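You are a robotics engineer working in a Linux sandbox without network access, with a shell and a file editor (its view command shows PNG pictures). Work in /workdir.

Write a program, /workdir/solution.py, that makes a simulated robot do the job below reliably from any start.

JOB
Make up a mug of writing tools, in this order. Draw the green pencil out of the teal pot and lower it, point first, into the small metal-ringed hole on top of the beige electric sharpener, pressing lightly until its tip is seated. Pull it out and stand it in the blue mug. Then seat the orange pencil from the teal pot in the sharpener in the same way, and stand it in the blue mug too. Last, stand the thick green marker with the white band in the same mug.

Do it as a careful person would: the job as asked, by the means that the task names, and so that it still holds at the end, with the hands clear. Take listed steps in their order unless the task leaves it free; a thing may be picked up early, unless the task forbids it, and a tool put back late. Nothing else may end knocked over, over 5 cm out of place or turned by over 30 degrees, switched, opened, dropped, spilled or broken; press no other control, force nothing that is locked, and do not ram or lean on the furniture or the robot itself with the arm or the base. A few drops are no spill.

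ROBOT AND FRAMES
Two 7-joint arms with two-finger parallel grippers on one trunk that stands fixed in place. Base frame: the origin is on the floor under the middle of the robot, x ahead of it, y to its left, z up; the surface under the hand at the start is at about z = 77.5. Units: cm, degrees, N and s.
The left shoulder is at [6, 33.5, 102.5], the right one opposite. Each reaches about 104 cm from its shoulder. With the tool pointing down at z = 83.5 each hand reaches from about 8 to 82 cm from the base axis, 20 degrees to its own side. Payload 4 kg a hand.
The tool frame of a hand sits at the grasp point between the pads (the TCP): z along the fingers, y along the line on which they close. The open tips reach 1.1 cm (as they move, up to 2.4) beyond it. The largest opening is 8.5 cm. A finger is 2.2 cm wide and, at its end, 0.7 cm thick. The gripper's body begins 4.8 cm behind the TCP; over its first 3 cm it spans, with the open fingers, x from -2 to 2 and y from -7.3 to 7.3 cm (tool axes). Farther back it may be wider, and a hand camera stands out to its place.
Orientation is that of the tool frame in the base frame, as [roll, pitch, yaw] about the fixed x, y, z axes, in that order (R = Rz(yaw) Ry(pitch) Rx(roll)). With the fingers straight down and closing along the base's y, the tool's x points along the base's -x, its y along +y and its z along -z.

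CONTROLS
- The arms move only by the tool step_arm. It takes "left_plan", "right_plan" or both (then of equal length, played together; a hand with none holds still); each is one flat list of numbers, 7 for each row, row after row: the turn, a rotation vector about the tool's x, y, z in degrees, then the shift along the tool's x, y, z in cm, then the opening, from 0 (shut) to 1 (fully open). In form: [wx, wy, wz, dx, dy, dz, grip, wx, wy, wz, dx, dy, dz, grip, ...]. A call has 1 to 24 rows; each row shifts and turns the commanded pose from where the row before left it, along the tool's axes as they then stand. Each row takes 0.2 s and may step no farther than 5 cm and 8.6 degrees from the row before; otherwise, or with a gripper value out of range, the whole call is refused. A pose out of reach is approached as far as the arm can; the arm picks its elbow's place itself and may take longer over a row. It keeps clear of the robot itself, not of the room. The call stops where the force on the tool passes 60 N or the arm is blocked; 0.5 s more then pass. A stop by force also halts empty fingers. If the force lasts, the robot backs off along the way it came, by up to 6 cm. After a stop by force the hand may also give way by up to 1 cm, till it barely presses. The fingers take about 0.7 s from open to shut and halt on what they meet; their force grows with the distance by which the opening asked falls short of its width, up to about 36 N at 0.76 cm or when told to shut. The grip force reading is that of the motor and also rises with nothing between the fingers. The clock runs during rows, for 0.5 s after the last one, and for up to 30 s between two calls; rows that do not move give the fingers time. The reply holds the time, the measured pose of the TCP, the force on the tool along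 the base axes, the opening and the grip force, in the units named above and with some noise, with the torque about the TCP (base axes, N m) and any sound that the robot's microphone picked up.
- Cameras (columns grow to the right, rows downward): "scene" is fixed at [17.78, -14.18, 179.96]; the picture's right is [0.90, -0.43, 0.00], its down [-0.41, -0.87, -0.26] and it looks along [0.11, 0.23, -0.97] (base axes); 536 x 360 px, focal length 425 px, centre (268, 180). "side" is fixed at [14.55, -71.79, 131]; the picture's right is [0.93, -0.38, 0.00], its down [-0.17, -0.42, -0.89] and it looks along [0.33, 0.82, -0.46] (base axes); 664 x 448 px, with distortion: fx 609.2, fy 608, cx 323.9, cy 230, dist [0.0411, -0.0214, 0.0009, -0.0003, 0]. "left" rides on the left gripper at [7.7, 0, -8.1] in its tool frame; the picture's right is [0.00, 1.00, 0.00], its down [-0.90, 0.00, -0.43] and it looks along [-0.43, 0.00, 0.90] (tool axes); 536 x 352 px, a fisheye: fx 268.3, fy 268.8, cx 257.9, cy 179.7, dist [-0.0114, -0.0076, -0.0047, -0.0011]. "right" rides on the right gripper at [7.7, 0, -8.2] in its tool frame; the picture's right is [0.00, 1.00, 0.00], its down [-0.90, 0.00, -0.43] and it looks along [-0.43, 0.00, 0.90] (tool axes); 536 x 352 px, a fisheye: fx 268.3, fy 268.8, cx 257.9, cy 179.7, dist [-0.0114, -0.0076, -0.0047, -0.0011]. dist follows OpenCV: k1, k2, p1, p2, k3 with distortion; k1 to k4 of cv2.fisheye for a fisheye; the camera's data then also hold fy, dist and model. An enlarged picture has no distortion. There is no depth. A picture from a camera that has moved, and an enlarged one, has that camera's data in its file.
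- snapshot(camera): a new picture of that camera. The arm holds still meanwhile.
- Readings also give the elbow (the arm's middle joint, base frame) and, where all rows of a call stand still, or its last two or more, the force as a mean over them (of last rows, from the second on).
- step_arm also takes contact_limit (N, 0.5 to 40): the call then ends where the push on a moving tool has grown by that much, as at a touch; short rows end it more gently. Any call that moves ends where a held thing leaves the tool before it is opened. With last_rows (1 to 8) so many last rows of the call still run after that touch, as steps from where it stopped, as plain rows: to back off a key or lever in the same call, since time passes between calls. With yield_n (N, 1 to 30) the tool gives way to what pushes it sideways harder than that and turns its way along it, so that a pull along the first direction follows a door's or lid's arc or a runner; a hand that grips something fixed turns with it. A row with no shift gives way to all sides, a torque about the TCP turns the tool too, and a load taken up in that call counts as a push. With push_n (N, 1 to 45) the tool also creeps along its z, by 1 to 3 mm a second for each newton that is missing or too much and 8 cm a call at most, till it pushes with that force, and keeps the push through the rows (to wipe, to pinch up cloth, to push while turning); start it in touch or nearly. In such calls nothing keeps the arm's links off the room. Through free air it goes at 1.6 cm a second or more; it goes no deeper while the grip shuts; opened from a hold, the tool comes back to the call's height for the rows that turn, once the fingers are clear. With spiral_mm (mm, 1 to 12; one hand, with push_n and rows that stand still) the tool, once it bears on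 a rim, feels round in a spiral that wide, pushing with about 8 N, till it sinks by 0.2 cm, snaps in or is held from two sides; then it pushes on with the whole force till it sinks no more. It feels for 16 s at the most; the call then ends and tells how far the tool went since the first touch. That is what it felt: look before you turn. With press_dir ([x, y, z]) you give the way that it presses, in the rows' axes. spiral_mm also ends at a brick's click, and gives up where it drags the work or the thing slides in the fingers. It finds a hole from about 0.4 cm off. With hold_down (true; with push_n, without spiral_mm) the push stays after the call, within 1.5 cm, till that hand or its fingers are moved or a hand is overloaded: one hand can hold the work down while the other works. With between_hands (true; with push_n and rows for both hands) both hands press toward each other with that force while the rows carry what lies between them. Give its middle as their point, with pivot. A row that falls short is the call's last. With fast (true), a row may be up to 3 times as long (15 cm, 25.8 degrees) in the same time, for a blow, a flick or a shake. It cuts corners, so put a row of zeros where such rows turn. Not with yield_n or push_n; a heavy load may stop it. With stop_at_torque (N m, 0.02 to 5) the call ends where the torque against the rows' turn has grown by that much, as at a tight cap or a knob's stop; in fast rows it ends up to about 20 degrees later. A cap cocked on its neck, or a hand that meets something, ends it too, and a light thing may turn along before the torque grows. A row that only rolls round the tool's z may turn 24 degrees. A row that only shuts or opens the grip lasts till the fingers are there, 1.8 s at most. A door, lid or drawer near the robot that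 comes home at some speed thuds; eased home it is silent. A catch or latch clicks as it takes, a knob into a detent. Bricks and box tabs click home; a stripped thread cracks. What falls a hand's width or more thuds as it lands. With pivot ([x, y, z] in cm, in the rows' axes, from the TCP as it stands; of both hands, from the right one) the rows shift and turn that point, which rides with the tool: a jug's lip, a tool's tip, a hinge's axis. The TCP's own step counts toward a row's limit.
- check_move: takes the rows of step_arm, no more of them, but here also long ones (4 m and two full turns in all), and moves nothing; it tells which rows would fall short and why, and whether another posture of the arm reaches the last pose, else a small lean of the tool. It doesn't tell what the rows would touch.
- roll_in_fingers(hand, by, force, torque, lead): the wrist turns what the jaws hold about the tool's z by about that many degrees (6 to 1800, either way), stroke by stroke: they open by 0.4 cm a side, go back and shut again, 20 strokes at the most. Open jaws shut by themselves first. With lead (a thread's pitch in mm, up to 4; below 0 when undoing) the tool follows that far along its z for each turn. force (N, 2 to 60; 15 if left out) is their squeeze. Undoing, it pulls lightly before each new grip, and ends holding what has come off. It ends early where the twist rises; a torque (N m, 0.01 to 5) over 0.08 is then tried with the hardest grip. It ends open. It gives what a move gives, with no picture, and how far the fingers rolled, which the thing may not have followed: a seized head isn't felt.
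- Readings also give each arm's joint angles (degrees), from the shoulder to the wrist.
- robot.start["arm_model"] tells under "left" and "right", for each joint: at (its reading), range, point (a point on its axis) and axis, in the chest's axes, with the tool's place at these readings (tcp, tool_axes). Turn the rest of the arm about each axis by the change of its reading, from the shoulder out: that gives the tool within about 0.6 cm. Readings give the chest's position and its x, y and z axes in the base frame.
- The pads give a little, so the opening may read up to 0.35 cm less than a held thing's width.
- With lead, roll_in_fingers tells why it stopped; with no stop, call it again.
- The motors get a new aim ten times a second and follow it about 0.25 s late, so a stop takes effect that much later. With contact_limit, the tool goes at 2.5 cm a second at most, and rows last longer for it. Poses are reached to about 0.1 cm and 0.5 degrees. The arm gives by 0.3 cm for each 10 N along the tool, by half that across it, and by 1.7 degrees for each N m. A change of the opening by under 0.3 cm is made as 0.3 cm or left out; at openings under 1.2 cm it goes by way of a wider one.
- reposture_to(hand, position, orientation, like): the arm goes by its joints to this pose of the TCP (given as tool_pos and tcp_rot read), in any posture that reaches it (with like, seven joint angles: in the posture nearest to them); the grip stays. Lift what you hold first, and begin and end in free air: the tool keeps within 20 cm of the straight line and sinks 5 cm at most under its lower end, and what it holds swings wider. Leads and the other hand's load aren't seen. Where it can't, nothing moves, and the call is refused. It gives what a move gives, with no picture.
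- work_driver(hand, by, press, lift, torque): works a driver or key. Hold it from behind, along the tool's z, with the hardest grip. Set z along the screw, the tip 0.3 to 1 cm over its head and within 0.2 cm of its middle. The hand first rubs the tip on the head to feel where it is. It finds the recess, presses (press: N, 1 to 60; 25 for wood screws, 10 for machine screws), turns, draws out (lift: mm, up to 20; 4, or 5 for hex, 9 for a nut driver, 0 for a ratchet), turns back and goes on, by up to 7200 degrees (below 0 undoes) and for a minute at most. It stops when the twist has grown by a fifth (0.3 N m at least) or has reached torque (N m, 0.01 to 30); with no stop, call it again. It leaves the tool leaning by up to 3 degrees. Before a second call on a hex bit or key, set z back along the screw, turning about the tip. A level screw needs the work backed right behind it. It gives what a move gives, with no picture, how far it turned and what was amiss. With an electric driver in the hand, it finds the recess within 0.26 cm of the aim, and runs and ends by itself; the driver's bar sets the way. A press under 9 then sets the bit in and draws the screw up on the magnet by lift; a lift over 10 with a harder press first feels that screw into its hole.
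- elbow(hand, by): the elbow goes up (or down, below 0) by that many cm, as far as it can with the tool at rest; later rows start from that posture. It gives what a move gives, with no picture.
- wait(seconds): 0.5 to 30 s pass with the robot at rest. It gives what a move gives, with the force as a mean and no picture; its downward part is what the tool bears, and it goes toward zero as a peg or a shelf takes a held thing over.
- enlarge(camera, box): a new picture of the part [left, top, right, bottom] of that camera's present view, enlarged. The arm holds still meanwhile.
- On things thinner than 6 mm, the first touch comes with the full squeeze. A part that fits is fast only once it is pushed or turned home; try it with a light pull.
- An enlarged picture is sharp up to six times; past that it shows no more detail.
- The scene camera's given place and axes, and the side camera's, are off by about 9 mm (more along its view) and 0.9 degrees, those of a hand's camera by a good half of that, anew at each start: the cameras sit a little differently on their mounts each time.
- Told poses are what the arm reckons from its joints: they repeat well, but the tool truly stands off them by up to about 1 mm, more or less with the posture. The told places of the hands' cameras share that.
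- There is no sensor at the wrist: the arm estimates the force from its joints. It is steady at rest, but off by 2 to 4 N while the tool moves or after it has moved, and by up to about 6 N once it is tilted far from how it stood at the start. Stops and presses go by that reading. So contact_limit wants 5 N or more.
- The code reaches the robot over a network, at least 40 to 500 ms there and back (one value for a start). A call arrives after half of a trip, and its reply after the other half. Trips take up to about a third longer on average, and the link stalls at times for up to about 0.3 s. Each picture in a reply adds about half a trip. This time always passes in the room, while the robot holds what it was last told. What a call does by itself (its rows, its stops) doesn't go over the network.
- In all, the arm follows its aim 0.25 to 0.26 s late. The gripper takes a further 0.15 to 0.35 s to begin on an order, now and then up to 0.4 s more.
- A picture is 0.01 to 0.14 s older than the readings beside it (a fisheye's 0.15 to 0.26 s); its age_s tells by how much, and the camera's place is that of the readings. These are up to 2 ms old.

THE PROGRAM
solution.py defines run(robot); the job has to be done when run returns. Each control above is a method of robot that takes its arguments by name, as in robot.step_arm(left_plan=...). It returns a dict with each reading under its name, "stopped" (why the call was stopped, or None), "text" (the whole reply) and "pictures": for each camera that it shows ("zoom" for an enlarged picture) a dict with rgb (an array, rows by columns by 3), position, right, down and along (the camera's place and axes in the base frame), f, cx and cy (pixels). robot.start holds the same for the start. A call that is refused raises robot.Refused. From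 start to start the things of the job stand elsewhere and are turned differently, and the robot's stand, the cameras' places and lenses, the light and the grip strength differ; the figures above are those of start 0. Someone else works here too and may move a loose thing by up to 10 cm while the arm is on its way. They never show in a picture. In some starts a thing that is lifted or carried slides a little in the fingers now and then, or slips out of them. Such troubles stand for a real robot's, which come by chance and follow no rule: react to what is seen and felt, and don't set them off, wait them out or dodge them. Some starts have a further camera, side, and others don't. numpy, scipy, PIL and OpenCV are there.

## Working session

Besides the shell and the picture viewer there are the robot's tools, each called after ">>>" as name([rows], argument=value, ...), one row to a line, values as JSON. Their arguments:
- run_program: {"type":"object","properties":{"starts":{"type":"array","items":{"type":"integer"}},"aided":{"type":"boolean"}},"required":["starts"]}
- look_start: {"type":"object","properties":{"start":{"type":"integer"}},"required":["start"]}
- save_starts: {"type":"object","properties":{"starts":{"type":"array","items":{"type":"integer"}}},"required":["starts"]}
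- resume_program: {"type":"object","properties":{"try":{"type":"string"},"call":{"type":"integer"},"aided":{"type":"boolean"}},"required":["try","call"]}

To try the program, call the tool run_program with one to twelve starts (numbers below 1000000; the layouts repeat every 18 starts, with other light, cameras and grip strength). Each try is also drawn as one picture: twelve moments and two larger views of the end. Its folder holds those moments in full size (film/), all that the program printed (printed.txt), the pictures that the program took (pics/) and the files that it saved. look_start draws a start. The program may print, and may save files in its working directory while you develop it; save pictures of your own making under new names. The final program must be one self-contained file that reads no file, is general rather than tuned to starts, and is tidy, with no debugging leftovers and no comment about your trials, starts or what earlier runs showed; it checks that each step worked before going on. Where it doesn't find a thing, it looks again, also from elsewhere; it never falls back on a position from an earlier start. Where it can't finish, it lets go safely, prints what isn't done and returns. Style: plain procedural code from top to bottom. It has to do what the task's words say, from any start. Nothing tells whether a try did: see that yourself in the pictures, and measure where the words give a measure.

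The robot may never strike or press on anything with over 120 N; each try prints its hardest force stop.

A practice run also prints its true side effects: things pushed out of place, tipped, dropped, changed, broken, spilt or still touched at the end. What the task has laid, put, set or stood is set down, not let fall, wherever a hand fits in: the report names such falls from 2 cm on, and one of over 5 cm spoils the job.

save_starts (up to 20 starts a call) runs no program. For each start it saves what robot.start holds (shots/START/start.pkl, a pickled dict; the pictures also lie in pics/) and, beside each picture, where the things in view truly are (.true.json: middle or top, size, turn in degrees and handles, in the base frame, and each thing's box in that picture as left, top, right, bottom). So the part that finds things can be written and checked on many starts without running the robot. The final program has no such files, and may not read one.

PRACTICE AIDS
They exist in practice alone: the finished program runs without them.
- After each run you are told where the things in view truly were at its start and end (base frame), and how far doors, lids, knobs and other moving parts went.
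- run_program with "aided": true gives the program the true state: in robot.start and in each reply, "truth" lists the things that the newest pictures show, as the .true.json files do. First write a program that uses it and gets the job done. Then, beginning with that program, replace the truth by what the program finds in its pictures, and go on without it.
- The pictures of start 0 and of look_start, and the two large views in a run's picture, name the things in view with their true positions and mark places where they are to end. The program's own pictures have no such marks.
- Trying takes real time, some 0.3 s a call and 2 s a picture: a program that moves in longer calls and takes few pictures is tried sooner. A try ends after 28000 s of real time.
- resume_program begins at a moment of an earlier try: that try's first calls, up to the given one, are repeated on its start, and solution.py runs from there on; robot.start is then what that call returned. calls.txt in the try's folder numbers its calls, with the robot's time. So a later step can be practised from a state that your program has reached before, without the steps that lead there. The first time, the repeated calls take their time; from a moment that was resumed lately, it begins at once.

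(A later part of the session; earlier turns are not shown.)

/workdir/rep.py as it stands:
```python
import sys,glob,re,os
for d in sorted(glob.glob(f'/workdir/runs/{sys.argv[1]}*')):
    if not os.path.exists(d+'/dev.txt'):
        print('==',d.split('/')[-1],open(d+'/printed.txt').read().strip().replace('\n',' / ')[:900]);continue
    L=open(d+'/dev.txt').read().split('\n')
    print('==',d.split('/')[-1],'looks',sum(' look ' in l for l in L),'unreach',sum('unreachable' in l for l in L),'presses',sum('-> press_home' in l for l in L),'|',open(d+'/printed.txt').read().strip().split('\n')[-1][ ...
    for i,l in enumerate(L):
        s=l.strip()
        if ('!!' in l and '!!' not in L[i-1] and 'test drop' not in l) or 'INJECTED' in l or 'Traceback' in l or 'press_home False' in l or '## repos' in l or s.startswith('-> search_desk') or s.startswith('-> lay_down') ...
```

>>> run_program(starts=[7200,7201,7202,7203,7204,7205,7206,7207,7208])

```text
start 7200: the program ran to its end; ended at 472 s after 341 calls; force stops 0; side effects: none; picture: runs/014_start7200/film.png
truly, at the start (base frame, cm): pencil middle [43.7, -7.0, 86.7], turned -36.0 degrees; mug blue top [28.3, 31.7, 78.2], turned -10.0 degrees; pencil middle [43.7, -3.0, 86.7], turned 36.0 degrees; marker middle [39.0, -15.5, 78.2], turned 180.0 degrees; pencil middle [40.0, -8.2, 86.7], turned -108.0 degrees; pencil middle [40.0, -1.8, 86.7], turned 108.0 degrees; pencil middle [37.6, -5.0, 86.7], turned 180.0 degrees; time card middle [55.5, -22.5, 77.5], turned -87.0 degrees; teal pencil pot middle [41.0, -5.0, 82.5], turned 180.0 degrees; gift certificate middle [55.5, -8.0, 77.5], turned -92.0 degrees; store receipt middle [55.5, 20.5, 77.5], turned -88.0 degrees; index card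 middle [55.5, 6.5, 77.5], turned -90.0 degrees; mug middle [30.1, 31.4, 82.2], turned -10.0 degrees; pencil middle [51.8, -43.0, 77.8], turned 2.0 degrees; adding machine clear key middle [68.4, -37.3, 80.2], slid to -0.0 (shut 0.0, open 0.3); pencil middle [55.2, -43.0, 77.8], turned 178.0 degrees
truly, at the end (base frame, cm): pencil middle [29.9, 34.4, 86.9], turned -86.0 degrees; mug blue top [28.3, 31.7, 78.2], turned -10.0 degrees; pencil middle [31.2, 30.7, 86.9], turned 47.0 degrees; marker middle [26.7, 29.9, 84.7], turned 79.0 degrees; pencil middle [40.0, -8.2, 86.7], turned -108.0 degrees; pencil middle [37.7, -5.0, 86.7], turned 180.0 degrees; out tray middle [39.0, 74.0, 79.0], turned 0.0 degrees; pencil middle [40.0, -1.8, 86.7], turned 107.0 degrees; time card middle [55.5, -22.5, 77.5], turned -87.0 degrees; pencil middle [51.8, -43.0, 77.8], turned 2.0 degrees; thick envelope middle [58.0, 69.0, 77.8], turned -94.0 degrees; pencil middle [55.2, -43.0, 77.8], turned 178.0 degrees; pen middle [58.2, -43.0, 77.9], turned 0.0 degrees; teal pencil pot middle [41.0, -5.0, 82.5], turned 180.0 degrees
truly, parts that move: adding machine clear key slides from 0 (shut) to 3 (open) mm: -0 at the start, -0 to -0 on the way, -0 at the end; adding machine one key slides from 0 (shut) to 3 (open) mm: -0 at the start, -0 to -0 on the way, -0 at the end; adding machine zero key slides from 0 (shut) to 3 (open) mm: -0 at the start, -0 to -0 on the way, -0 at the end; seal embosser lever turns from 0 (shut) to 11 (open) degrees: -0 at the start, -0 to -0 on the way, -0 at the end; adding machine four key slides from 0 (shut) to 3 (open) mm: -0 at the start, -0 to -0 on the way, -0 at the end; adding machine seven key slides from 0 (shut) to 3 (open) mm: -0 at the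 start, -0 to -0 on the way, -0 at the end; hole punch lever turns from 0 (shut) to 11 (open) degrees: -0 at the start, -0 to -0 on the way, -0 at the end
Both pencils were seated in the sharpener, and all three things stand in the mug.

start 7201: the program ran to its end; ended at 510 s after 342 calls; force stops 0; side effects: none; picture: runs/014_start7201/film.png
truly, at the start (base frame, cm): pencil middle [38.7, -7.0, 86.7], turned -36.0 degrees; pencil sharpener hole top [70.0, -3.0, 82.5], turned -90.0 degrees; mug blue top [23.6, 12.3, 78.2], turned 75.0 degrees; pencil middle [38.7, -3.0, 86.7], turned 36.0 degrees; marker middle [34.0, -15.5, 78.2], turned 180.0 degrees; time card middle [50.5, -22.5, 77.5], turned -87.0 degrees; pencil middle [35.0, -8.2, 86.7], turned -108.0 degrees; pencil middle [46.8, -43.0, 77.8], turned 2.0 degrees; pencil middle [50.2, -43.0, 77.8], turned 178.0 degrees; pen middle [53.2, -43.0, 77.9], turned 0.0 degrees; pencil middle [35.0, -1.8, 86.7], turned 108.0 degrees; adding machine clear key middle [63.4, -37.4, 80.2], slid to -0.0 (shut 0.0, open 0.3); adding machine zero key middle [63.4, -40.5, 80.2], slid to -0.0 (shut 0.0, open 0.3); adding machine one key middle [66.4, -37.4, 80.9], slid to -0.0 (shut 0.0, open 0.3); pencil middle [32.6, -5.0, 86.7], turned 180.0 degrees; adding machine two key middle [66.4, -40.5, 80.9], slid to -0.0 (shut 0.0, open 0.3)
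truly, at the end (base frame, cm): pencil middle [20.5, 12.5, 86.9], turned -31.0 degrees; pencil sharpener hole top [70.0, -3.0, 82.5], turned -90.0 degrees; mug blue top [23.6, 12.3, 78.2], turned 75.0 degrees; pencil middle [23.2, 9.2, 86.9], turned 112.0 degrees; marker middle [25.6, 13.5, 84.7], turned 117.0 degrees; pencil middle [35.1, -8.2, 86.7], turned -108.0 degrees; out tray middle [34.0, 74.0, 79.0], turned 0.0 degrees; time card middle [50.5, -22.5, 77.5], turned -87.0 degrees; thick envelope middle [53.0, 69.0, 77.8], turned -94.0 degrees; pencil middle [32.8, -5.0, 86.7], turned -180.0 degrees; pencil middle [46.8, -43.0, 77.8], turned 2.0 degrees; pencil middle [50.2, -43.0, 77.8], turned 178.0 degrees; adding machine clear key middle [63.4, -37.4, 80.2], slid to -0.0 (shut 0.0, open 0.3); pen middle [53.2, -43.0, 77.9], turned 0.0 degrees; pencil middle [35.0, -1.8, 86.7], turned 108.0 degrees; adding machine zero key middle [63.4, -40.5, 80.2], slid to -0.0 (shut 0.0, open 0.3)
truly, parts that move: adding machine clear key slides from 0 (shut) to 3 (open) mm: -0 at the start, -0 to -0 on the way, -0 at the end; adding machine zero key slides from 0 (shut) to 3 (open) mm: -0 at the start, -0 to -0 on the way, -0 at the end; adding machine one key slides from 0 (shut) to 3 (open) mm: -0 at the start, -0 to -0 on the way, -0 at the end; adding machine two key slides from 0 (shut) to 3 (open) mm: -0 at the start, -0 to -0 on the way, -0 at the end; adding machine four key slides from 0 (shut) to 3 (open) mm: -0 at the start, -0 to -0 on the way, -0 at the end; adding machine three key slides from 0 (shut) to 3 (open) mm: -0 at the start, -0 to -0 on the way, -0 at the end; adding machine total key slides from 0 (shut) to 3 (open) mm: -0 at the start, -0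 to -0 on the way, -0 at the end; adding machine six key slides from 0 (shut) to 3 (open) mm: -0 at the start, -0 to -0 on the way, -0 at the end
Both pencils were seated in the sharpener, and all three things stand in the mug.

start 7202: the program ran to its end; ended at 492 s after 315 calls; force stops 0; side effects: none; picture: runs/014_start7202/film.png
truly, at the start (base frame, cm): pencil middle [38.7, -12.0, 86.7], turned -36.0 degrees; pencil sharpener hole top [70.0, -8.0, 82.5], turned -90.0 degrees; mug blue top [28.2, 15.2, 78.2], turned 36.0 degrees; pencil middle [38.7, -8.0, 86.7], turned 36.0 degrees; marker middle [34.0, -20.5, 78.2], turned 180.0 degrees; pencil middle [35.0, -13.2, 86.7], turned -108.0 degrees; pencil middle [32.6, -10.0, 86.7], turned 180.0 degrees; pencil middle [35.0, -6.8, 86.7], turned 108.0 degrees; teal pencil pot middle [36.0, -10.0, 82.5], turned 180.0 degrees; time card middle [50.5, -27.5, 77.5], turned -87.0 degrees; gift certificate middle [50.5, -13.0, 77.5], turned -92.0 degrees; index card middle [50.5, 1.5, 77.5], turned -90.0 degrees; mug middle [29.6, 16.3, 82.2], turned 36.0 degrees; store receipt middle [50.5, 15.5, 77.5], turned -88.0 degrees; seal embosser lever middle [69.1, 7.0, 83.8], turned to -0.0 degrees (shut 0.0, open 11.0); pencil middle [46.8, -48.0, 77.8], turned 2.0 degrees
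truly, at the end (base frame, cm): pencil middle [25.1, 15.6, 86.9], turned -25.0 degrees; pencil sharpener hole top [70.0, -8.0, 82.5], turned -90.0 degrees; mug blue top [28.2, 15.2, 78.2], turned 36.0 degrees; pencil middle [27.4, 12.2, 86.9], turned 66.0 degrees; marker middle [30.4, 16.1, 84.7], turned 111.0 degrees; pencil middle [35.0, -13.2, 86.7], turned -108.0 degrees; pencil middle [32.7, -10.0, 86.7], turned -180.0 degrees; pencil middle [35.0, -6.8, 86.7], turned 108.0 degrees; out tray middle [34.0, 69.0, 79.0], turned 0.0 degrees; time card middle [50.5, -27.5, 77.5], turned -87.0 degrees; thick envelope middle [53.0, 64.0, 77.8], turned -94.0 degrees; teal pencil pot middle [36.1, -10.0, 82.5], turned -180.0 degrees; adding machine clear key middle [63.4, -42.3, 80.2], slid to -0.0 (shut 0.0, open 0.3); pencil middle [46.8, -48.0, 77.8], turned 2.0 degrees; gift certificate middle [50.5, -13.0, 77.5], turned -92.0 degrees; pencil middle [50.2, -48.0, 77.8], turned 178.0 degrees
truly, parts that move: seal embosser lever turns from 0 (shut) to 11 (open) degrees: -0 at the start, -0 to -0 on the way, -0 at the end; adding machine seven key slides from 0 (shut) to 3 (open) mm: -0 at the start, -0 to -0 on the way, -0 at the end; adding machine four key slides from 0 (shut) to 3 (open) mm: -0 at the start, -0 to -0 on the way, -0 at the end; adding machine one key slides from 0 (shut) to 3 (open) mm: -0 at the start, -0 to -0 on the way, -0 at the end; hole punch lever turns from 0 (shut) to 11 (open) degrees: -0 at the start, -0 to -0 on the way, -0 at the end; adding machine clear key slides from 0 (shut) to 3 (open) mm: -0 at the start, -0 to -0 on the way, -0 at the end; adding machine zero key slides from 0 (shut) to 3 (open) mm: -0 at the start, -0 to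 -0 on the way, -0 at the end
Both pencils were seated in the sharpener, and all three things stand in the mug.

start 7203: the program ran to its end; ended at 737 s after 547 calls; force stops 0; side effects: none; picture: runs/014_start7203/film.png
truly, at the start (base frame, cm): pencil middle [38.7, -7.0, 86.7], turned -36.0 degrees; pencil sharpener hole top [70.0, -3.0, 82.5], turned -90.0 degrees; mug blue top [33.1, 29.9, 78.2], turned -102.0 degrees; pencil middle [38.7, -3.0, 86.7], turned 36.0 degrees; marker middle [34.0, -15.5, 78.2], turned 180.0 degrees; pencil middle [35.0, -8.2, 86.7], turned -108.0 degrees; pencil middle [35.0, -1.8, 86.7], turned 108.0 degrees; pencil middle [32.6, -5.0, 86.7], turned 180.0 degrees; teal pencil pot middle [36.0, -5.0, 82.5], turned 180.0 degrees; store receipt middle [50.5, 20.5, 77.5], turned -88.0 degrees; index card middle [50.5, 6.5, 77.5], turned -90.0 degrees; mug middle [32.7, 28.1, 82.2], turned -102.0 degrees; time card middle [50.5, -22.5, 77.5], turned -87.0 degrees; gift certificate middle [50.5, -8.0, 77.5], turned -92.0 degrees; seal embosser lever middle [69.1, 12.0, 83.8], turned to -0.0 degrees (shut 0.0, open 11.0); hole punch lever middle [68.4, 27.0, 83.3], turned to -0.0 degrees (shut 0.0, open 11.0)
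truly, at the end (base frame, cm): pencil middle [35.0, 32.5, 86.9], turned -83.0 degrees; pencil sharpener hole top [70.0, -3.0, 82.5], turned -90.0 degrees; mug blue top [33.1, 29.9, 78.2], turned -102.0 degrees; pencil middle [36.1, 29.2, 86.9], turned 57.0 degrees; marker middle [32.0, 27.8, 84.7], turned 102.0 degrees; pencil middle [35.1, -8.2, 86.7], turned -108.0 degrees; out tray middle [34.0, 74.0, 79.0], turned 0.0 degrees; time card middle [50.6, -22.5, 77.5], turned -88.0 degrees; pencil middle [32.8, -5.0, 86.7], turned -180.0 degrees; thick envelope middle [53.0, 69.0, 77.8], turned -94.0 degrees; pencil middle [46.8, -43.0, 77.8], turned 2.0 degrees; pencil middle [50.2, -43.0, 77.8], turned 178.0 degrees; adding machine clear key middle [63.4, -37.4, 80.2], slid to -0.0 (shut 0.0, open 0.3); pen middle [53.2, -43.0, 77.9], turned 0.0 degrees; pencil middle [35.1, -1.8, 86.7], turned 108.0 degrees; adding machine zero key middle [63.4, -40.5, 80.2], slid to -0.0 (shut 0.0, open 0.3)
truly, parts that move: seal embosser lever turns from 0 (shut) to 11 (open) degrees: -0 at the start, -0 to -0 on the way, -0 at the end; hole punch lever turns from 0 (shut) to 11 (open) degrees: -0 at the start, -0 to -0 on the way, -0 at the end; adding machine clear key slides from 0 (shut) to 3 (open) mm: -0 at the start, -0 to -0 on the way, -0 at the end; adding machine four key slides from 0 (shut) to 3 (open) mm: -0 at the start, -0 to -0 on the way, -0 at the end; adding machine one key slides from 0 (shut) to 3 (open) mm: -0 at the start, -0 to -0 on the way, -0 at the end; adding machine seven key slides from 0 (shut) to 3 (open) mm: -0 at the start, -0 to -0 on the way, -0 at the end; stapler lever turns from 0 (shut) to 11 (open) degrees: -0 at the start, -0 to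 -0 on the way, -0 at the end; adding machine five key slides from 0 (shut) to 3 (open) mm: -0 at the start, -0 to -0 on the way, -0 at the end
orange pencil: stopped in row 13 (right hand): the held thing left the tool; the commanded pose is now the measured one
Both pencils were seated in the sharpener, and all three things stand in the mug.

start 7204: the program ran to its end; ended at 469 s after 317 calls; force stops 0; side effects: none; picture: runs/014_start7204/film.png
truly, at the start (base frame, cm): pencil middle [38.7, -7.0, 86.7], turned -36.0 degrees; pencil sharpener hole top [70.0, -3.0, 82.5], turned -90.0 degrees; mug blue top [36.9, 7.7, 78.2], turned -167.0 degrees; pencil middle [38.7, -3.0, 86.7], turned 36.0 degrees; marker middle [34.0, -15.5, 78.2], turned 180.0 degrees; pencil middle [35.0, -8.2, 86.7], turned -108.0 degrees; pencil middle [32.6, -5.0, 86.7], turned 180.0 degrees; pencil middle [35.0, -1.8, 86.7], turned 108.0 degrees; teal pencil pot middle [36.0, -5.0, 82.5], turned 180.0 degrees; mug middle [35.2, 7.3, 82.2], turned -167.0 degrees; time card middle [50.5, -22.5, 77.5], turned -87.0 degrees; gift certificate middle [50.5, -8.0, 77.5], turned -92.0 degrees; store receipt middle [50.5, 20.5, 77.5], turned -88.0 degrees; index card middle [50.5, 6.5, 77.5], turned -90.0 degrees; seal embosser lever middle [69.1, 12.0, 83.8], turned to -0.0 degrees (shut 0.0, open 11.0); pencil middle [46.8, -43.0, 77.8], turned 2.0 degrees
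truly, at the end (base frame, cm): pencil middle [35.5, 10.5, 86.9], turned -23.0 degrees; pencil sharpener hole top [70.0, -3.0, 82.5], turned -90.0 degrees; mug blue top [36.9, 7.7, 78.2], turned -167.0 degrees; pencil middle [33.9, 6.8, 86.9], turned 54.0 degrees; marker middle [39.1, 8.3, 84.7], turned 100.0 degrees; pencil middle [35.0, -8.2, 86.7], turned -108.0 degrees; out tray middle [34.0, 74.0, 79.0], turned 0.0 degrees; time card middle [50.5, -22.5, 77.5], turned -87.0 degrees; thick envelope middle [53.0, 69.0, 77.8], turned -94.0 degrees; pencil middle [32.7, -5.1, 86.7], turned -180.0 degrees; pencil middle [46.8, -43.0, 77.8], turned 2.0 degrees; pencil middle [50.2, -43.0, 77.8], turned 178.0 degrees; adding machine clear key middle [63.4, -37.4, 80.2], slid to -0.0 (shut 0.0, open 0.3); pen middle [53.2, -43.0, 77.9], turned 0.0 degrees; pencil middle [35.0, -1.8, 86.7], turned 108.0 degrees; adding machine zero key middle [63.4, -40.5, 80.2], slid to -0.0 (shut 0.0, open 0.3)
truly, parts that move: seal embosser lever turns from 0 (shut) to 11 (open) degrees: -0 at the start, -0 to -0 on the way, -0 at the end; adding machine clear key slides from 0 (shut) to 3 (open) mm: -0 at the start, -0 to -0 on the way, -0 at the end; adding machine four key slides from 0 (shut) to 3 (open) mm: -0 at the start, -0 to -0 on the way, -0 at the end; adding machine one key slides from 0 (shut) to 3 (open) mm: -0 at the start, -0 to -0 on the way, -0 at the end; adding machine seven key slides from 0 (shut) to 3 (open) mm: -0 at the start, -0 to -0 on the way, -0 at the end; hole punch lever turns from 0 (shut) to 11 (open) degrees: -0 at the start, -0 to -0 on the way, -0 at the end; adding machine zero key slides from 0 (shut) to 3 (open) mm: -0 at the start, -0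 to -0 on the way, -0 at the end
Both pencils were seated in the sharpener, and all three things stand in the mug.

start 7205: the program ran to its end; ended at 431 s after 350 calls; force stops 0; side effects: none; picture: runs/014_start7205/film.png
truly, at the start (base frame, cm): pencil middle [38.7, -2.0, 86.7], turned -36.0 degrees; pencil sharpener hole top [70.0, 2.0, 82.5], turned -90.0 degrees; mug blue top [30.6, 11.7, 78.2], turned 78.0 degrees; pencil middle [38.7, 2.0, 86.7], turned 36.0 degrees; marker middle [34.0, -10.5, 78.2], turned 180.0 degrees; pencil middle [35.0, -3.2, 86.7], turned -108.0 degrees; pencil middle [32.6, 0.0, 86.7], turned 180.0 degrees; pencil middle [35.0, 3.2, 86.7], turned 108.0 degrees; time card middle [50.5, -17.5, 77.5], turned -87.0 degrees; teal pencil pot middle [36.0, 0.0, 82.5], turned 180.0 degrees; mug middle [31.0, 13.4, 82.2], turned 78.0 degrees; gift certificate middle [50.5, -3.0, 77.5], turned -92.0 degrees; store receipt middle [50.5, 25.5, 77.5], turned -88.0 degrees; index card middle [50.5, 11.5, 77.5], turned -90.0 degrees; pencil middle [46.8, -38.0, 77.8], turned 2.0 degrees; adding machine clear key middle [63.4, -32.4, 80.2], slid to -0.0 (shut 0.0, open 0.3)
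truly, at the end (base frame, cm): pencil middle [28.4, 9.4, 86.9], turned -3.0 degrees; pencil sharpener hole top [70.0, 2.0, 82.5], turned -90.0 degrees; mug blue top [30.6, 11.7, 78.2], turned 78.0 degrees; pencil middle [28.4, 13.9, 86.9], turned 25.0 degrees; marker middle [32.8, 11.3, 84.7], turned 138.0 degrees; pencil middle [46.8, -38.0, 77.8], turned 2.0 degrees; pencil middle [50.2, -38.0, 77.8], turned 178.0 degrees; pen middle [53.2, -38.0, 77.9], turned 0.0 degrees; adding machine clear key middle [63.4, -32.4, 80.2], slid to -0.0 (shut 0.0, open 0.3); pencil middle [35.0, -3.2, 86.7], turned -108.0 degrees; adding machine zero key middle [63.4, -35.5, 80.2], slid to -0.0 (shut 0.0, open 0.3); thick envelope middle [53.0, 74.0, 77.8], turned -94.0 degrees; time card middle [50.5, -17.5, 77.5], turned -87.0 degrees; out tray middle [34.0, 79.0, 79.0], turned 0.0 degrees; adding machine one key middle [66.4, -32.4, 80.9], slid to -0.0 (shut 0.0, open 0.3); adding machine two key middle [66.4, -35.5, 80.9], slid to -0.0 (shut 0.0, open 0.3)
truly, parts that move: adding machine clear key slides from 0 (shut) to 3 (open) mm: -0 at the start, -0 to -0 on the way, -0 at the end; adding machine one key slides from 0 (shut) to 3 (open) mm: -0 at the start, -0 to -0 on the way, -0 at the end; adding machine zero key slides from 0 (shut) to 3 (open) mm: -0 at the start, -0 to -0 on the way, -0 at the end; seal embosser lever turns from 0 (shut) to 11 (open) degrees: -0 at the start, -0 to -0 on the way, -0 at the end; adding machine four key slides from 0 (shut) to 3 (open) mm: -0 at the start, -0 to -0 on the way, -0 at the end; adding machine seven key slides from 0 (shut) to 3 (open) mm: -0 at the start, -0 to -0 on the way, -0 at the end; adding machine five key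 slides from 0 (shut) to 3 (open) mm: -0 at the start, -0 to -0 on the way, -0 at the end; adding machine two key slides from 0 (shut) to 3 (open) mm: -0 at the start, -0 to -0 on the way, -0 at the end
Both pencils were seated in the sharpener, and all three things stand in the mug.

start 7206: the program ran to its end; ended at 415 s after 327 calls; force stops 0; side effects: none; picture: runs/014_start7206/film.png
truly, at the start (base frame, cm): pencil middle [38.7, -7.0, 86.7], turned -36.0 degrees; pencil sharpener hole top [70.0, -3.0, 82.5], turned -90.0 degrees; mug blue top [37.2, 38.5, 78.2], turned -37.0 degrees; pencil middle [38.7, -3.0, 86.7], turned 36.0 degrees; marker middle [34.0, -15.5, 78.2], turned 180.0 degrees; pencil middle [35.0, -8.2, 86.7], turned -108.0 degrees; pencil middle [32.6, -5.0, 86.7], turned 180.0 degrees; pencil middle [35.0, -1.8, 86.7], turned 108.0 degrees; teal pencil pot middle [36.0, -5.0, 82.5], turned 180.0 degrees; time card middle [50.5, -22.5, 77.5], turned -87.0 degrees; gift certificate middle [50.5, -8.0, 77.5], turned -92.0 degrees; store receipt middle [50.5, 20.5, 77.5], turned -88.0 degrees; index card middle [50.5, 6.5, 77.5], turned -90.0 degrees; pencil middle [46.8, -43.0, 77.8], turned 2.0 degrees; pencil middle [50.2, -43.0, 77.8], turned 178.0 degrees; mug middle [38.6, 37.4, 82.2], turned -37.0 degrees
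truly, at the end (base frame, cm): pencil middle [34.1, 38.9, 86.9], turned -100.0 degrees; pencil sharpener hole top [70.0, -3.0, 82.5], turned -90.0 degrees; mug blue top [37.2, 38.5, 78.2], turned -37.0 degrees; pencil middle [35.9, 35.6, 86.9], turned 57.0 degrees; marker middle [39.6, 38.3, 84.7], turned 86.0 degrees; pencil middle [35.1, -8.2, 86.7], turned -107.0 degrees; out tray middle [34.0, 74.0, 79.0], turned 0.0 degrees; time card middle [50.5, -22.5, 77.5], turned -87.0 degrees; thick envelope middle [53.0, 69.0, 77.8], turned -94.0 degrees; pencil middle [32.7, -5.0, 86.7], turned -179.0 degrees; pencil middle [46.8, -43.0, 77.8], turned 2.0 degrees; pencil middle [50.2, -43.0, 77.8], turned 178.0 degrees; adding machine clear key middle [63.4, -37.4, 80.2], slid to -0.0 (shut 0.0, open 0.3); pen middle [53.2, -43.0, 77.9], turned 0.0 degrees; pencil middle [35.0, -1.8, 86.7], turned 108.0 degrees; adding machine zero key middle [63.4, -40.5, 80.2], slid to -0.0 (shut 0.0, open 0.3)
truly, parts that move: adding machine clear key slides from 0 (shut) to 3 (open) mm: -0 at the start, -0 to -0 on the way, -0 at the end; adding machine one key slides from 0 (shut) to 3 (open) mm: -0 at the start, -0 to -0 on the way, -0 at the end; seal embosser lever turns from 0 (shut) to 11 (open) degrees: -0 at the start, -0 to -0 on the way, -0 at the end; adding machine four key slides from 0 (shut) to 3 (open) mm: -0 at the start, -0 to -0 on the way, -0 at the end; adding machine seven key slides from 0 (shut) to 3 (open) mm: -0 at the start, -0 to -0 on the way, -0 at the end; hole punch lever turns from 0 (shut) to 11 (open) degrees: -0 at the start, -0 to -0 on the way, -0 at the end; stapler lever turns from 0 (shut) to 11 (open) degrees: -0 at the start, -0 to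 -0 on the way, -0 at the end; adding machine zero key slides from 0 (shut) to 3 (open) mm: -0 at the start, -0 to -0 on the way, -0 at the end
Both pencils were seated in the sharpener, and all three things stand in the mug.

start 7207: the program ran to its end; ended at 413 s after 327 calls; force stops 0; side effects: none; picture: runs/014_start7207/film.png
truly, at the start (base frame, cm): pencil middle [38.7, -12.0, 86.7], turned -36.0 degrees; mug blue top [31.1, 19.5, 78.2], turned -132.0 degrees; pencil middle [38.7, -8.0, 86.7], turned 36.0 degrees; marker middle [34.0, -20.5, 78.2], turned 180.0 degrees; pencil middle [34.9, -13.2, 86.7], turned -108.0 degrees; time card middle [50.5, -27.5, 77.5], turned -87.0 degrees; pencil middle [32.6, -10.0, 86.7], turned 180.0 degrees; pencil middle [35.0, -6.8, 86.7], turned 108.0 degrees; mug middle [29.9, 18.2, 82.2], turned -132.0 degrees; store receipt middle [50.5, 15.5, 77.5], turned -88.0 degrees; teal pencil pot middle [36.0, -10.0, 82.5], turned 180.0 degrees; gift certificate middle [50.5, -13.0, 77.5], turned -92.0 degrees; pencil middle [46.8, -48.0, 77.8], turned 2.0 degrees; index card middle [50.5, 1.5, 77.5], turned -90.0 degrees; pencil middle [50.2, -48.0, 77.8], turned 178.0 degrees; adding machine clear key middle [63.4, -42.4, 80.2], slid to -0.0 (shut 0.0, open 0.3)
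truly, at the end (base frame, cm): pencil middle [27.9, 19.6, 86.9], turned -24.0 degrees; mug blue top [31.1, 19.5, 78.2], turned -132.0 degrees; pencil middle [30.2, 16.5, 86.9], turned 63.0 degrees; marker middle [33.2, 20.4, 84.7], turned 110.0 degrees; pencil middle [35.0, -13.2, 86.7], turned -109.0 degrees; pencil middle [32.7, -10.0, 86.7], turned 179.0 degrees; pencil middle [35.1, -6.8, 86.7], turned 107.0 degrees; out tray middle [34.0, 69.0, 79.0], turned 0.0 degrees; time card middle [50.5, -27.5, 77.5], turned -87.0 degrees; thick envelope middle [53.0, 64.0, 77.8], turned -94.0 degrees; teal pencil pot middle [36.1, -10.0, 82.5], turned 179.0 degrees; adding machine clear key middle [63.4, -42.4, 80.2], slid to -0.0 (shut 0.0, open 0.3); pencil middle [46.8, -48.0, 77.8], turned 2.0 degrees; gift certificate middle [50.5, -13.0, 77.5], turned -92.0 degrees; pencil middle [50.2, -48.0, 77.8], turned 178.0 degrees; adding machine one key middle [66.4, -42.4, 80.9], slid to -0.0 (shut 0.0, open 0.3)
truly, parts that move: adding machine clear key slides from 0 (shut) to 3 (open) mm: -0 at the start, -0 to -0 on the way, -0 at the end; adding machine one key slides from 0 (shut) to 3 (open) mm: -0 at the start, -0 to -0 on the way, -0 at the end; adding machine zero key slides from 0 (shut) to 3 (open) mm: -0 at the start, -0 to -0 on the way, -0 at the end; seal embosser lever turns from 0 (shut) to 11 (open) degrees: -0 at the start, -0 to -0 on the way, -0 at the end; adding machine seven key slides from 0 (shut) to 3 (open) mm: -0 at the start, -0 to -0 on the way, -0 at the end; adding machine four key slides from 0 (shut) to 3 (open) mm: -0 at the start, -0 to -0 on the way, -0 at the end; hole punch lever turns from 0 (shut) to 11 (open) degrees: -0 at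 the start, -0 to -0 on the way, -0 at the end
Both pencils were seated in the sharpener, and all three things stand in the mug.

start 7208: the program ran to its end; ended at 507 s after 324 calls; force stops 0; side effects: none; picture: runs/014_start7208/film.png
truly, at the start (base frame, cm): pencil middle [38.7, -7.0, 86.7], turned -36.0 degrees; mug blue top [30.8, 26.5, 78.2], turned 154.0 degrees; pencil middle [38.7, -3.0, 86.7], turned 36.0 degrees; marker middle [34.0, -15.5, 78.2], turned 180.0 degrees; pencil middle [35.0, -8.2, 86.7], turned -108.0 degrees; time card middle [50.5, -22.5, 77.5], turned -87.0 degrees; pencil middle [32.6, -5.0, 86.7], turned 180.0 degrees; gift certificate middle [50.5, -8.0, 77.5], turned -92.0 degrees; pencil middle [35.0, -1.8, 86.7], turned 108.0 degrees; teal pencil pot middle [36.0, -5.0, 82.5], turned 180.0 degrees; adding machine clear key middle [63.4, -37.4, 80.2], slid to -0.0 (shut 0.0, open 0.3); pencil sharpener middle [70.0, -3.0, 82.5], turned -90.0 degrees; adding machine one key middle [66.4, -37.4, 80.9], slid to -0.0 (shut 0.0, open 0.3); time stamp clock middle [75.5, -19.0, 85.5], turned -90.0 degrees; adding machine zero key middle [63.4, -40.5, 80.2], slid to -0.0 (shut 0.0, open 0.3); adding machine four key middle [69.4, -37.4, 81.6], slid to -0.0 (shut 0.0, open 0.3)
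truly, at the end (base frame, cm): pencil middle [27.7, 26.8, 86.9], turned -39.0 degrees; mug blue top [30.8, 26.5, 78.2], turned 154.0 degrees; pencil middle [29.9, 23.5, 86.9], turned 68.0 degrees; marker middle [33.1, 26.8, 84.7], turned 101.0 degrees; pencil middle [35.1, -8.2, 86.7], turned -108.0 degrees; out tray middle [34.0, 74.0, 79.0], turned 0.0 degrees; time card middle [50.5, -22.5, 77.5], turned -87.0 degrees; pencil middle [32.7, -5.0, 86.7], turned 180.0 degrees; thick envelope middle [53.0, 69.0, 77.8], turned -94.0 degrees; pencil middle [46.8, -43.0, 77.8], turned 2.0 degrees; pencil middle [50.2, -43.0, 77.8], turned 178.0 degrees; adding machine clear key middle [63.4, -37.4, 80.2], slid to -0.0 (shut 0.0, open 0.3); pen middle [53.2, -43.0, 77.9], turned 0.0 degrees; pencil middle [35.1, -1.8, 86.7], turned 108.0 degrees; adding machine zero key middle [63.4, -40.5, 80.2], slid to -0.0 (shut 0.0, open 0.3); adding machine one key middle [66.4, -37.4, 80.9], slid to -0.0 (shut 0.0, open 0.3)
truly, parts that move: adding machine clear key slides from 0 (shut) to 3 (open) mm: -0 at the start, -0 to -0 on the way, -0 at the end; adding machine one key slides from 0 (shut) to 3 (open) mm: -0 at the start, -0 to -0 on the way, -0 at the end; adding machine zero key slides from 0 (shut) to 3 (open) mm: -0 at the start, -0 to -0 on the way, -0 at the end; adding machine four key slides from 0 (shut) to 3 (open) mm: -0 at the start, -0 to -0 on the way, -0 at the end; seal embosser lever turns from 0 (shut) to 11 (open) degrees: -0 at the start, -0 to -0 on the way, -0 at the end; adding machine seven key slides from 0 (shut) to 3 (open) mm: -0 at the start, -0 to -0 on the way, -0 at the end; hole punch lever turns from 0 (shut) to 11 (open) degrees: -0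 at the start, -0 to -0 on the way, -0 at the end
Both pencils were seated in the sharpener, and all three things stand in the mug.
```

```bash
cd /workdir && python3 rep.py 014; for d in runs/014*; do echo $d $(grep -B6 -- "-> press_home" $d/dev.txt | grep -E "upward_force" | awk '{printf "%s ",$3}') '|' $(grep "tip-ring" $d/dev.txt | sed 's/.*tip-ring \[//; s/\].*//' | awk '$3<1.0{printf "(%s %s) ",$1,$2}'); done; grep -n "" runs/014_start7203/dev.txt | grep -B3 -A3 "held thing left" | cut -c1-200 | head -20
```

```text
== 014_start7200 looks 67 unreach 3 presses 2 | Both pencils were seated in the sharpener, and all three things stand 
   327 -> search_desk [[38.95 -8.61 78.25] [-0. -1.  0.]]
   346 -> take_lying True
== 014_start7201 looks 72 unreach 1 presses 2 | Both pencils were seated in the sharpener, and all three things stand 
   321 -> search_desk [[34.1  -8.82 78.25] [-0. -1.  0.]]
   339 -> take_lying True
== 014_start7202 looks 65 unreach 1 presses 2 | Both pencils were seated in the sharpener, and all three things stand 
   300 -> search_desk [[ 34.05 -13.78  78.25] [-0. -1.  0.]]
   319 -> take_lying True
== 014_start7203 looks 112 unreach 1 presses 2 | Both pencils were seated in the sharpener, and all three things stand 
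   190 !! go_to_sharpener Setback('stopped in row 13 (right hand): the held thing left the tool; the commanded pose is now the measured one')
   317 -> search_desk [[58.82 -1.39 77.8 ] [0.86 0.51 0.  ]]
   336 -> take_lying False
   343 -> lay_down [ 49.01 -21.24  78.06]
   363 -> search_desk [[ 48.92 -30.54  77.74] [0.01 1.   0.  ]]
   382 -> take_lying True
   497 -> search_desk [[34.16 -8.79 78.25] [-0. -1.  0.]]
   515 -> take_lying True
== 014_start7204 looks 67 unreach 1 presses 2 | Both pencils were seated in the sharpener, and all three things stand 
   305 -> search_desk [[34.23 -8.75 78.25] [-0. -1.  0.]]
   323 -> take_lying True
== 014_start7205 looks 75 unreach 3 presses 3 | Both pencils were seated in the sharpener, and all three things stand 
   233 -> press_home False
   347 -> search_desk [[34.   -3.76 78.25] [-0. -1.  0.]]
   365 -> take_lying True
== 014_start7206 looks 69 unreach 1 presses 2 | Both pencils were seated in the sharpener, and all three things stand 
   307 -> search_desk [[34.16 -8.63 78.25] [-0. -1.  0.]]
   326 -> take_lying True
== 014_start7207 looks 67 unreach 1 presses 2 | Both pencils were seated in the sharpener, and all three things stand 
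   312 -> search_desk [[ 34.15 -13.72  78.25] [-0. -1.  0.]]
   331 -> take_lying True
== 014_start7208 looks 65 unreach 1 presses 2 | Both pencils were seated in the sharpener, and all three things stand 
   310 -> search_desk [[33.92 -8.85 78.25] [-0. -1.  0.]]
   328 -> take_lying True
runs/014_start7200 3.12 5.66 7.63 7.60 2.72 3.14 6.39 6.38 | (0.09 0.13) (0.04 0.07) (-0. 0.01)
runs/014_start7201 0.14 2.17 5.17 5.16 -0.37 3.01 5.21 5.18 | (-0.02 0.02) (-0.05 -0.)
runs/014_start7202 1.18 3.84 7.14 7.08 -0.27 1.58 4.89 4.85 | (0. -0.02) (-0.01 0.)
runs/014_start7203 1.43 2.87 5.32 5.33 1.86 4.53 7.09 7.11 | (-0.01 0.03) (-0.01 0.03)
runs/014_start7204 1.67 3.90 5.71 5.68 0.73 3.04 5.74 5.74 | (-0.07 -0.03) (0.13 -0.01) (0.02 0.02)
runs/014_start7205 -0.41 2.34 4.42 4.42 1.02 3.34 5.52 5.47 | (-0.07 0.06) (0.02 -0.02) (-0.04 0.02) (-0.06 -0.01) (0.03 -0.01)
runs/014_start7206 1.12 3.90 6.10 6.07 1.56 3.96 6.28 6.28 | (0.02 -0.04) (-0.05 0.02)
runs/014_start7207 -1.37 1.45 3.75 3.70 0.09 2.93 5.20 5.14 | (-0. 0.03) (0.1 -0.) (0.02 -0.01)
runs/014_start7208 2.80 3.97 6.69 6.68 4.68 7.49 9.75 9.75 | (-0.02 0.04) (0.05 -0.02)
186:   seat_in_sharpener
187:     go_to_sharpener
188:       ## elbow [ 43  20  26  91 -38  75 -96] [17.19, -23.4, 141.89] [41.27, -1.29, 104.42] t 208.7 None
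189:       mv r 15 [ 67.5   -5.25 113.33] az62 t31 [  28   37   34   50  -46   81 -121] w 0.0 t 211.9 stopped in row 13 (right hand): the held thing left the tool; the commanded pose is now the measur
190:       !! go_to_sharpener Setback('stopped in row 13 (right hand): the held thing left the tool; the commanded pose is now the measured one')
191:     !! seat_in_sharpener Setback('stopped in row 13 (right hand): the held thing left the tool; the commanded pose is now the measured one')
192:   locate orange pencil [pot mug] [67.34 -5.4  98.47]
193:     inspect pot 0
194:       ## elbow [  24   36   22   50  -39   78 -124] [28.9, -23.7, 136.49] [67.51, -5.26, 113.33] t 213.2 None
```

View /workdir/runs/014_start7203/film.png

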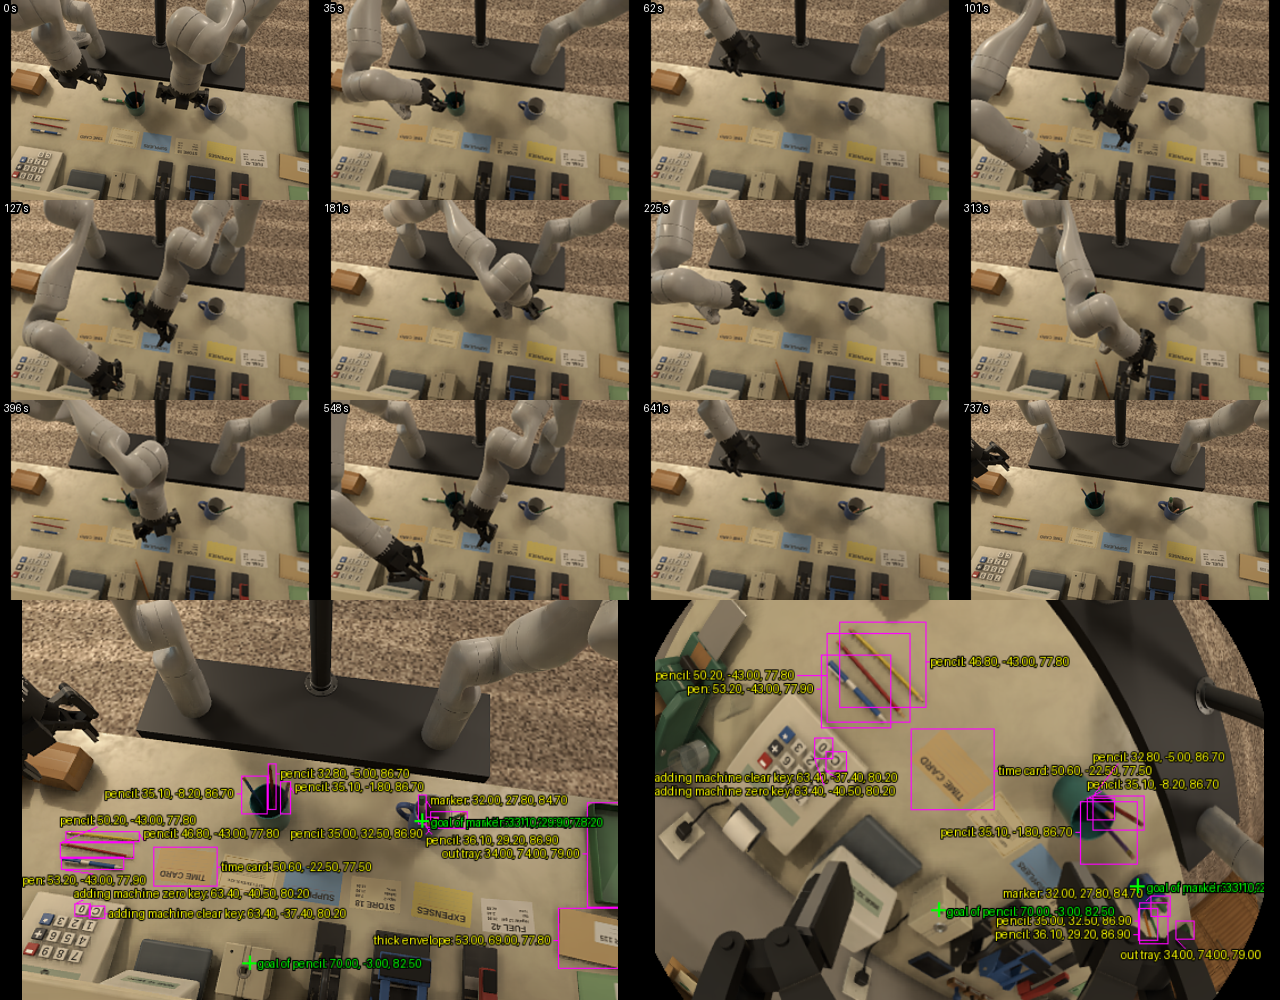

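```bash
cd /workdir && grep -n "" runs/014_start7206/dev.txt | sed -n '1,62p' | cut -c1-140; echo; grep -n "" runs/014_start7205/dev.txt | sed -n '212,262p' | cut -c1-190; for d in runs/014*; do grep -H -n unreachable $d/dev.txt | cut -c1-100; done
```

```text
1: search_for_cup pot [ 41.12 -20.54 108.86]
2:   unreachable left [ 42.   66.  118.5]
3:   mv l 17 [ 41.9   66.01 118.47] az-40 t0 [-41  26   3  46  -1 107 174] w 8.53 t 4.4 
4:   ## elbow [-20  14 -50  88  10  83 149] [14.61, -36.89, 143.49] [41.12, -20.53, 108.87] t 6.1 None
5:   mv r 41 [ 38.95 -24.41 111.79] az-122 t10 [  14    9   -7   84    7   95 -141] w 8.53 t 15.7 
6:   look 0 right
7:   -> find_cup [[35.84 -5.24 87.5 ] 1.04]
8:   mv r 6 [ 36.35  -7.47 109.  ] az-76 t10 [  30   17  -23   81   14   90 -130] w 8.53 t 19.5 
9:   look 1 right
10:   -> find_cup [[35.57 -4.7  87.5 ] 0.98]
11: calibrate_camera
12:   mv r 6 [ 34.75  -6.44 109.12] az-116 t8 [  34   17  -16   79    7   92 -165] w 8.53 t 22.9 
13:   look 2 right
14:   -> find_cup [[35.7  -4.79 87.5 ] 1.10]
15:   mv r 5 [ 33.79  -9.46 100.42] az69 t25 [  16   -2  -10  122  -25   43 -121] w 8.53 t 26.1 
16:   look 3 right
17:   -> find_cup [[35.73 -5.11 87.5 ] 1.15]
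18:   mv r 7 [ 37.47 -12.41 111.69] az105 t5 [  19    8  -12   85   -3   86 -106] w 8.53 t 29.6 
19:   look 4 right
20:   -> find_cup [[35.87 -5.15 87.5 ] 1.12]
21:   mv r 6 [ 40.95  -8.54 101.48] az144 t25 [  7  28 -20  82 -13  83 -59] w 8.53 t 33.1 
22:   look 5 right
23:   -> find_cup [[36.05 -5.29 87.5 ] 1.05]
24:   mv r 5 [ 35.75  -4.76 103.4 ] az-26 t8 [ 33  15 -21  94  14  72 -84] w 8.53 t 36.2 
25:   look 6 right
26:   -> find_cup [[35.55 -5.22 87.5 ] 1.06]
27:   -> fit_mount [[ 0.11 -0.29  0.1  -0.04  0.09  0.07] 0.01]
28:   -> fit_mount [[ 0.11 -0.29  0.1  -0.04  0.09  0.07] 0.01]
29:   -> fit_mount [[ 0.11 -0.29  0.1  -0.04  0.09  0.07] 0.01]
30: search_for_ring [68.   0.  77.5]
31:   mv r 12 [ 62.79 -13.15 108.44] az68 t10 [  15   37    0   47   -8   90 -127] w 8.53 t 41.2 
32:   look 7 right
33:   -> find_ring [[69.82 -3.25 87.6 ] 0.63]
34:   mv r 2 [ 66.65 -12.33 107.02] az71 t10 [  15   45    0   35   -9   94 -125] w 8.53 t 44.2 
35:   look 8 right
36:   -> find_ring [[69.87 -3.21 87.6 ] 0.64]
37: search_for_cup mug [35.77 19.88 87.5 ]
38:   mv r 13 [ 37.56  10.53 110.62] az-169 t0 [  51   33   -6   51    3   97 -135] w 8.53 t 48.9 
39:   look 9 right
40:   -> find_cup None
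41:   mv r 5 [ 44.35  11.53 109.66] az134 t5 [ 42  42 -13  36   4 102 -96] w 8.53 t 52.4 
42:   look 10 right
43:   -> find_cup None
44:   mv r 6 [ 35.76  10.54 111.76] az-80 t10 [  59   38   -2   40    8  110 -139] w 8.53 t 55.9 
45:   look 11 right
46:   -> find_cup None
47:   mv r 7 [ 45.3    8.8  109.56] az150 t5 [ 38  41 -17  39   6 102 -81] w 8.53 t 59.9 
48:   look 12 right
49:   -> find_cup None
50:   mv r 8 [ 35.83  25.72 108.44] az92 t10 [  59   48   -6   28    0   96 -150] w 8.53 t 63.8 
51:   look 13 right
52:   -> find_cup [[37.23 38.41 87.  ] 0.82]
53:   mv r 3 [ 41.95  26.49 104.45] az112 t20 [  48   51  -14   32   -6   87 -124] w 8.53 t 67.0 
54:   look 14 right
55:   -> find_cup [[37.27 38.38 87.  ] 0.89]
56: bring_to_mug green pencil [marker] [pot]
57:   locate green pencil [pot] [35.77 -5.12 87.5 ]
58:     inspect pot 0
59:       mv r 14 [ 30.51 -13.41 105.27] az58 t22 [  26  -13   -2  120  -14   54 -142] w 8.53 t 71.9 
60:       look 15 right
61:       -> find_cup [[35.68 -5.39 87.5 ] 1.19]
62:       mv r 6 [ 37.46 -12.74 106.28] az103 t14 [ 25   7   4  98 -15  74 -95] w 8.53 t 75.2 

212:     -> go_to_sharpener 64.19
213:     line_up 64.19
214:       mv r 5 [ 69.92   2.17 104.07] az64 t31 [  25   44   12   50  -33   67 -125] w 0.67 t 230.0 
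215:       measure_at_ring
216:         look 39 right
217:         look 40 left
218:         -> find_ring [[69.74  2.07 87.6 ] 0.50]
219:         -> find_ring [[70.4   2.39 87.6 ] 0.66]
220:          grip [ 7.72  0.16 12.64] [-29.25  -0.14 -49.27] tip-ring [0.08 0.03 1.68] ring [69.74  2.07 87.6 ]
221:       mv r 4 [ 69.86   2.17 103.01] az64 t31 [  25   44   11   52  -33   65 -124] w 0.67 t 234.1 
222:       mv r 1 [ 69.85   2.01 102.98] az64 t31 [  25   44   11   52  -33   65 -124] w 0.67 t 234.9 
223:       mv r 1 [ 69.81   2.13 103.08] az64 t31 [  25   44   11   52  -33   65 -124] w 0.67 t 235.7 
224:       mv r 1 [ 69.81   2.12 103.07] az64 t31 [  25   44   11   52  -33   65 -124] w 0.67 t 236.5 
225:       measure_at_ring
226:         look 41 right
227:         look 42 left
228:         -> find_ring [[69.75  2.08 87.6 ] 0.47]
229:         -> find_ring [[70.39  2.4  87.6 ] 0.69]
230:          grip [ 7.7   0.17 12.65] [-29.21  -0.18 -49.29] tip-ring [-0.04  0.02  0.66] ring [69.75  2.08 87.6 ]
231:     press_home
232:       mv r 16 [ 69.81   2.14 102.21] az64 t31 [  25   44   11   54  -33   64 -123] w 0.67 t 242.4 stopped in row 13 (right hand): the force on the tool changed by as much as was asked; 
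233:     -> press_home False
234:     mv r 3 [ 69.79   2.11 104.32] az64 t31 [  25   44   12   50  -33   67 -125] w 0.67 t 243.6 
235:     measure_at_ring
236:       look 43 right
237:       look 44 left
238:       -> find_ring [[69.75  2.08 87.6 ] 0.50]
239:       -> find_ring [[70.41  2.41 87.6 ] 0.66]
240:        grip [ 7.79  0.16 12.68] [-29.37  -0.18 -49.2 ] tip-ring [-0.07 -0.03  1.81] ring [69.75  2.08 87.6 ]
241:     line_up 64.19
242:       mv r 1 [ 69.94   2.24 103.96] az64 t30 [  25   44   12   49  -32   68 -126] w 0.67 t 247.1 
243:       measure_at_ring
244:         look 45 right
245:         look 46 left
246:         -> find_ring [[69.75  2.09 87.6 ] 0.46]
247:         -> find_ring [[70.4   2.41 87.6 ] 0.70]
248:          grip [ 7.72  0.18 12.63] [-29.22  -0.18 -49.28] tip-ring [-0.06 -0.04  1.59] ring [69.75  2.09 87.6 ]
249:       mv r 4 [ 70.05   2.32 103.04] az64 t30 [  25   45   12   50  -33   66 -126] w 0.67 t 251.1 
250:       mv r 1 [ 69.96   2.18 103.01] az64 t30 [  25   45   12   51  -33   66 -125] w 0.67 t 251.9 
251:       mv r 1 [ 70.06   2.32 102.88] az64 t30 [  25   45   12   50  -33   66 -126] w 0.67 t 252.8 
252:       mv r 1 [ 69.93   2.22 103.12] az64 t30 [  25   44   12   51  -33   66 -126] w 0.67 t 253.6 
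253:       measure_at_ring
254:         look 47 right
255:         look 48 left
256:         -> find_ring [[69.76  2.08 87.6 ] 0.47]
257:         -> find_ring [[70.39  2.39 87.6 ] 0.68]
258:          grip [ 7.72  0.19 12.65] [-29.21  -0.22 -49.29] tip-ring [-0.06 -0.01  0.61] ring [69.76  2.08 87.6 ]
259:       mv r 1 [ 70.03   2.22 103.02] az64 t30 [  25   45   12   50  -33   66 -126] w 0.67 t 257.1 
260:       measure_at_ring
261:         look 49 right
262:         look 50 left
runs/014_start7200/dev.txt:2:   unreachable left [ 42.   66.  118.5]
runs/014_start7200/dev.txt:145:     unreachable left [ 42.   66.  118.5]
runs/014_start7200/dev.txt:266:     unreachable left [ 42.   66.  118.5]
runs/014_start7201/dev.txt:2:   unreachable left [ 42.   66.  118.5]
runs/014_start7202/dev.txt:2:   unreachable left [ 42.   66.  118.5]
runs/014_start7203/dev.txt:2:   unreachable left [ 42.   66.  118.5]
runs/014_start7204/dev.txt:2:   unreachable left [ 42.   66.  118.5]
runs/014_start7205/dev.txt:2:   unreachable left [ 42.   66.  118.5]
runs/014_start7205/dev.txt:367:     unreachable right [38.43 11.89 98.89]
runs/014_start7205/dev.txt:368:     unreachable right [38.43 11.89 98.89]
runs/014_start7206/dev.txt:2:   unreachable left [ 42.   66.  118.5]
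runs/014_start7207/dev.txt:2:   unreachable left [ 42.   66.  118.5]
runs/014_start7208/dev.txt:2:   unreachable left [ 42.   66.  118.5]
```

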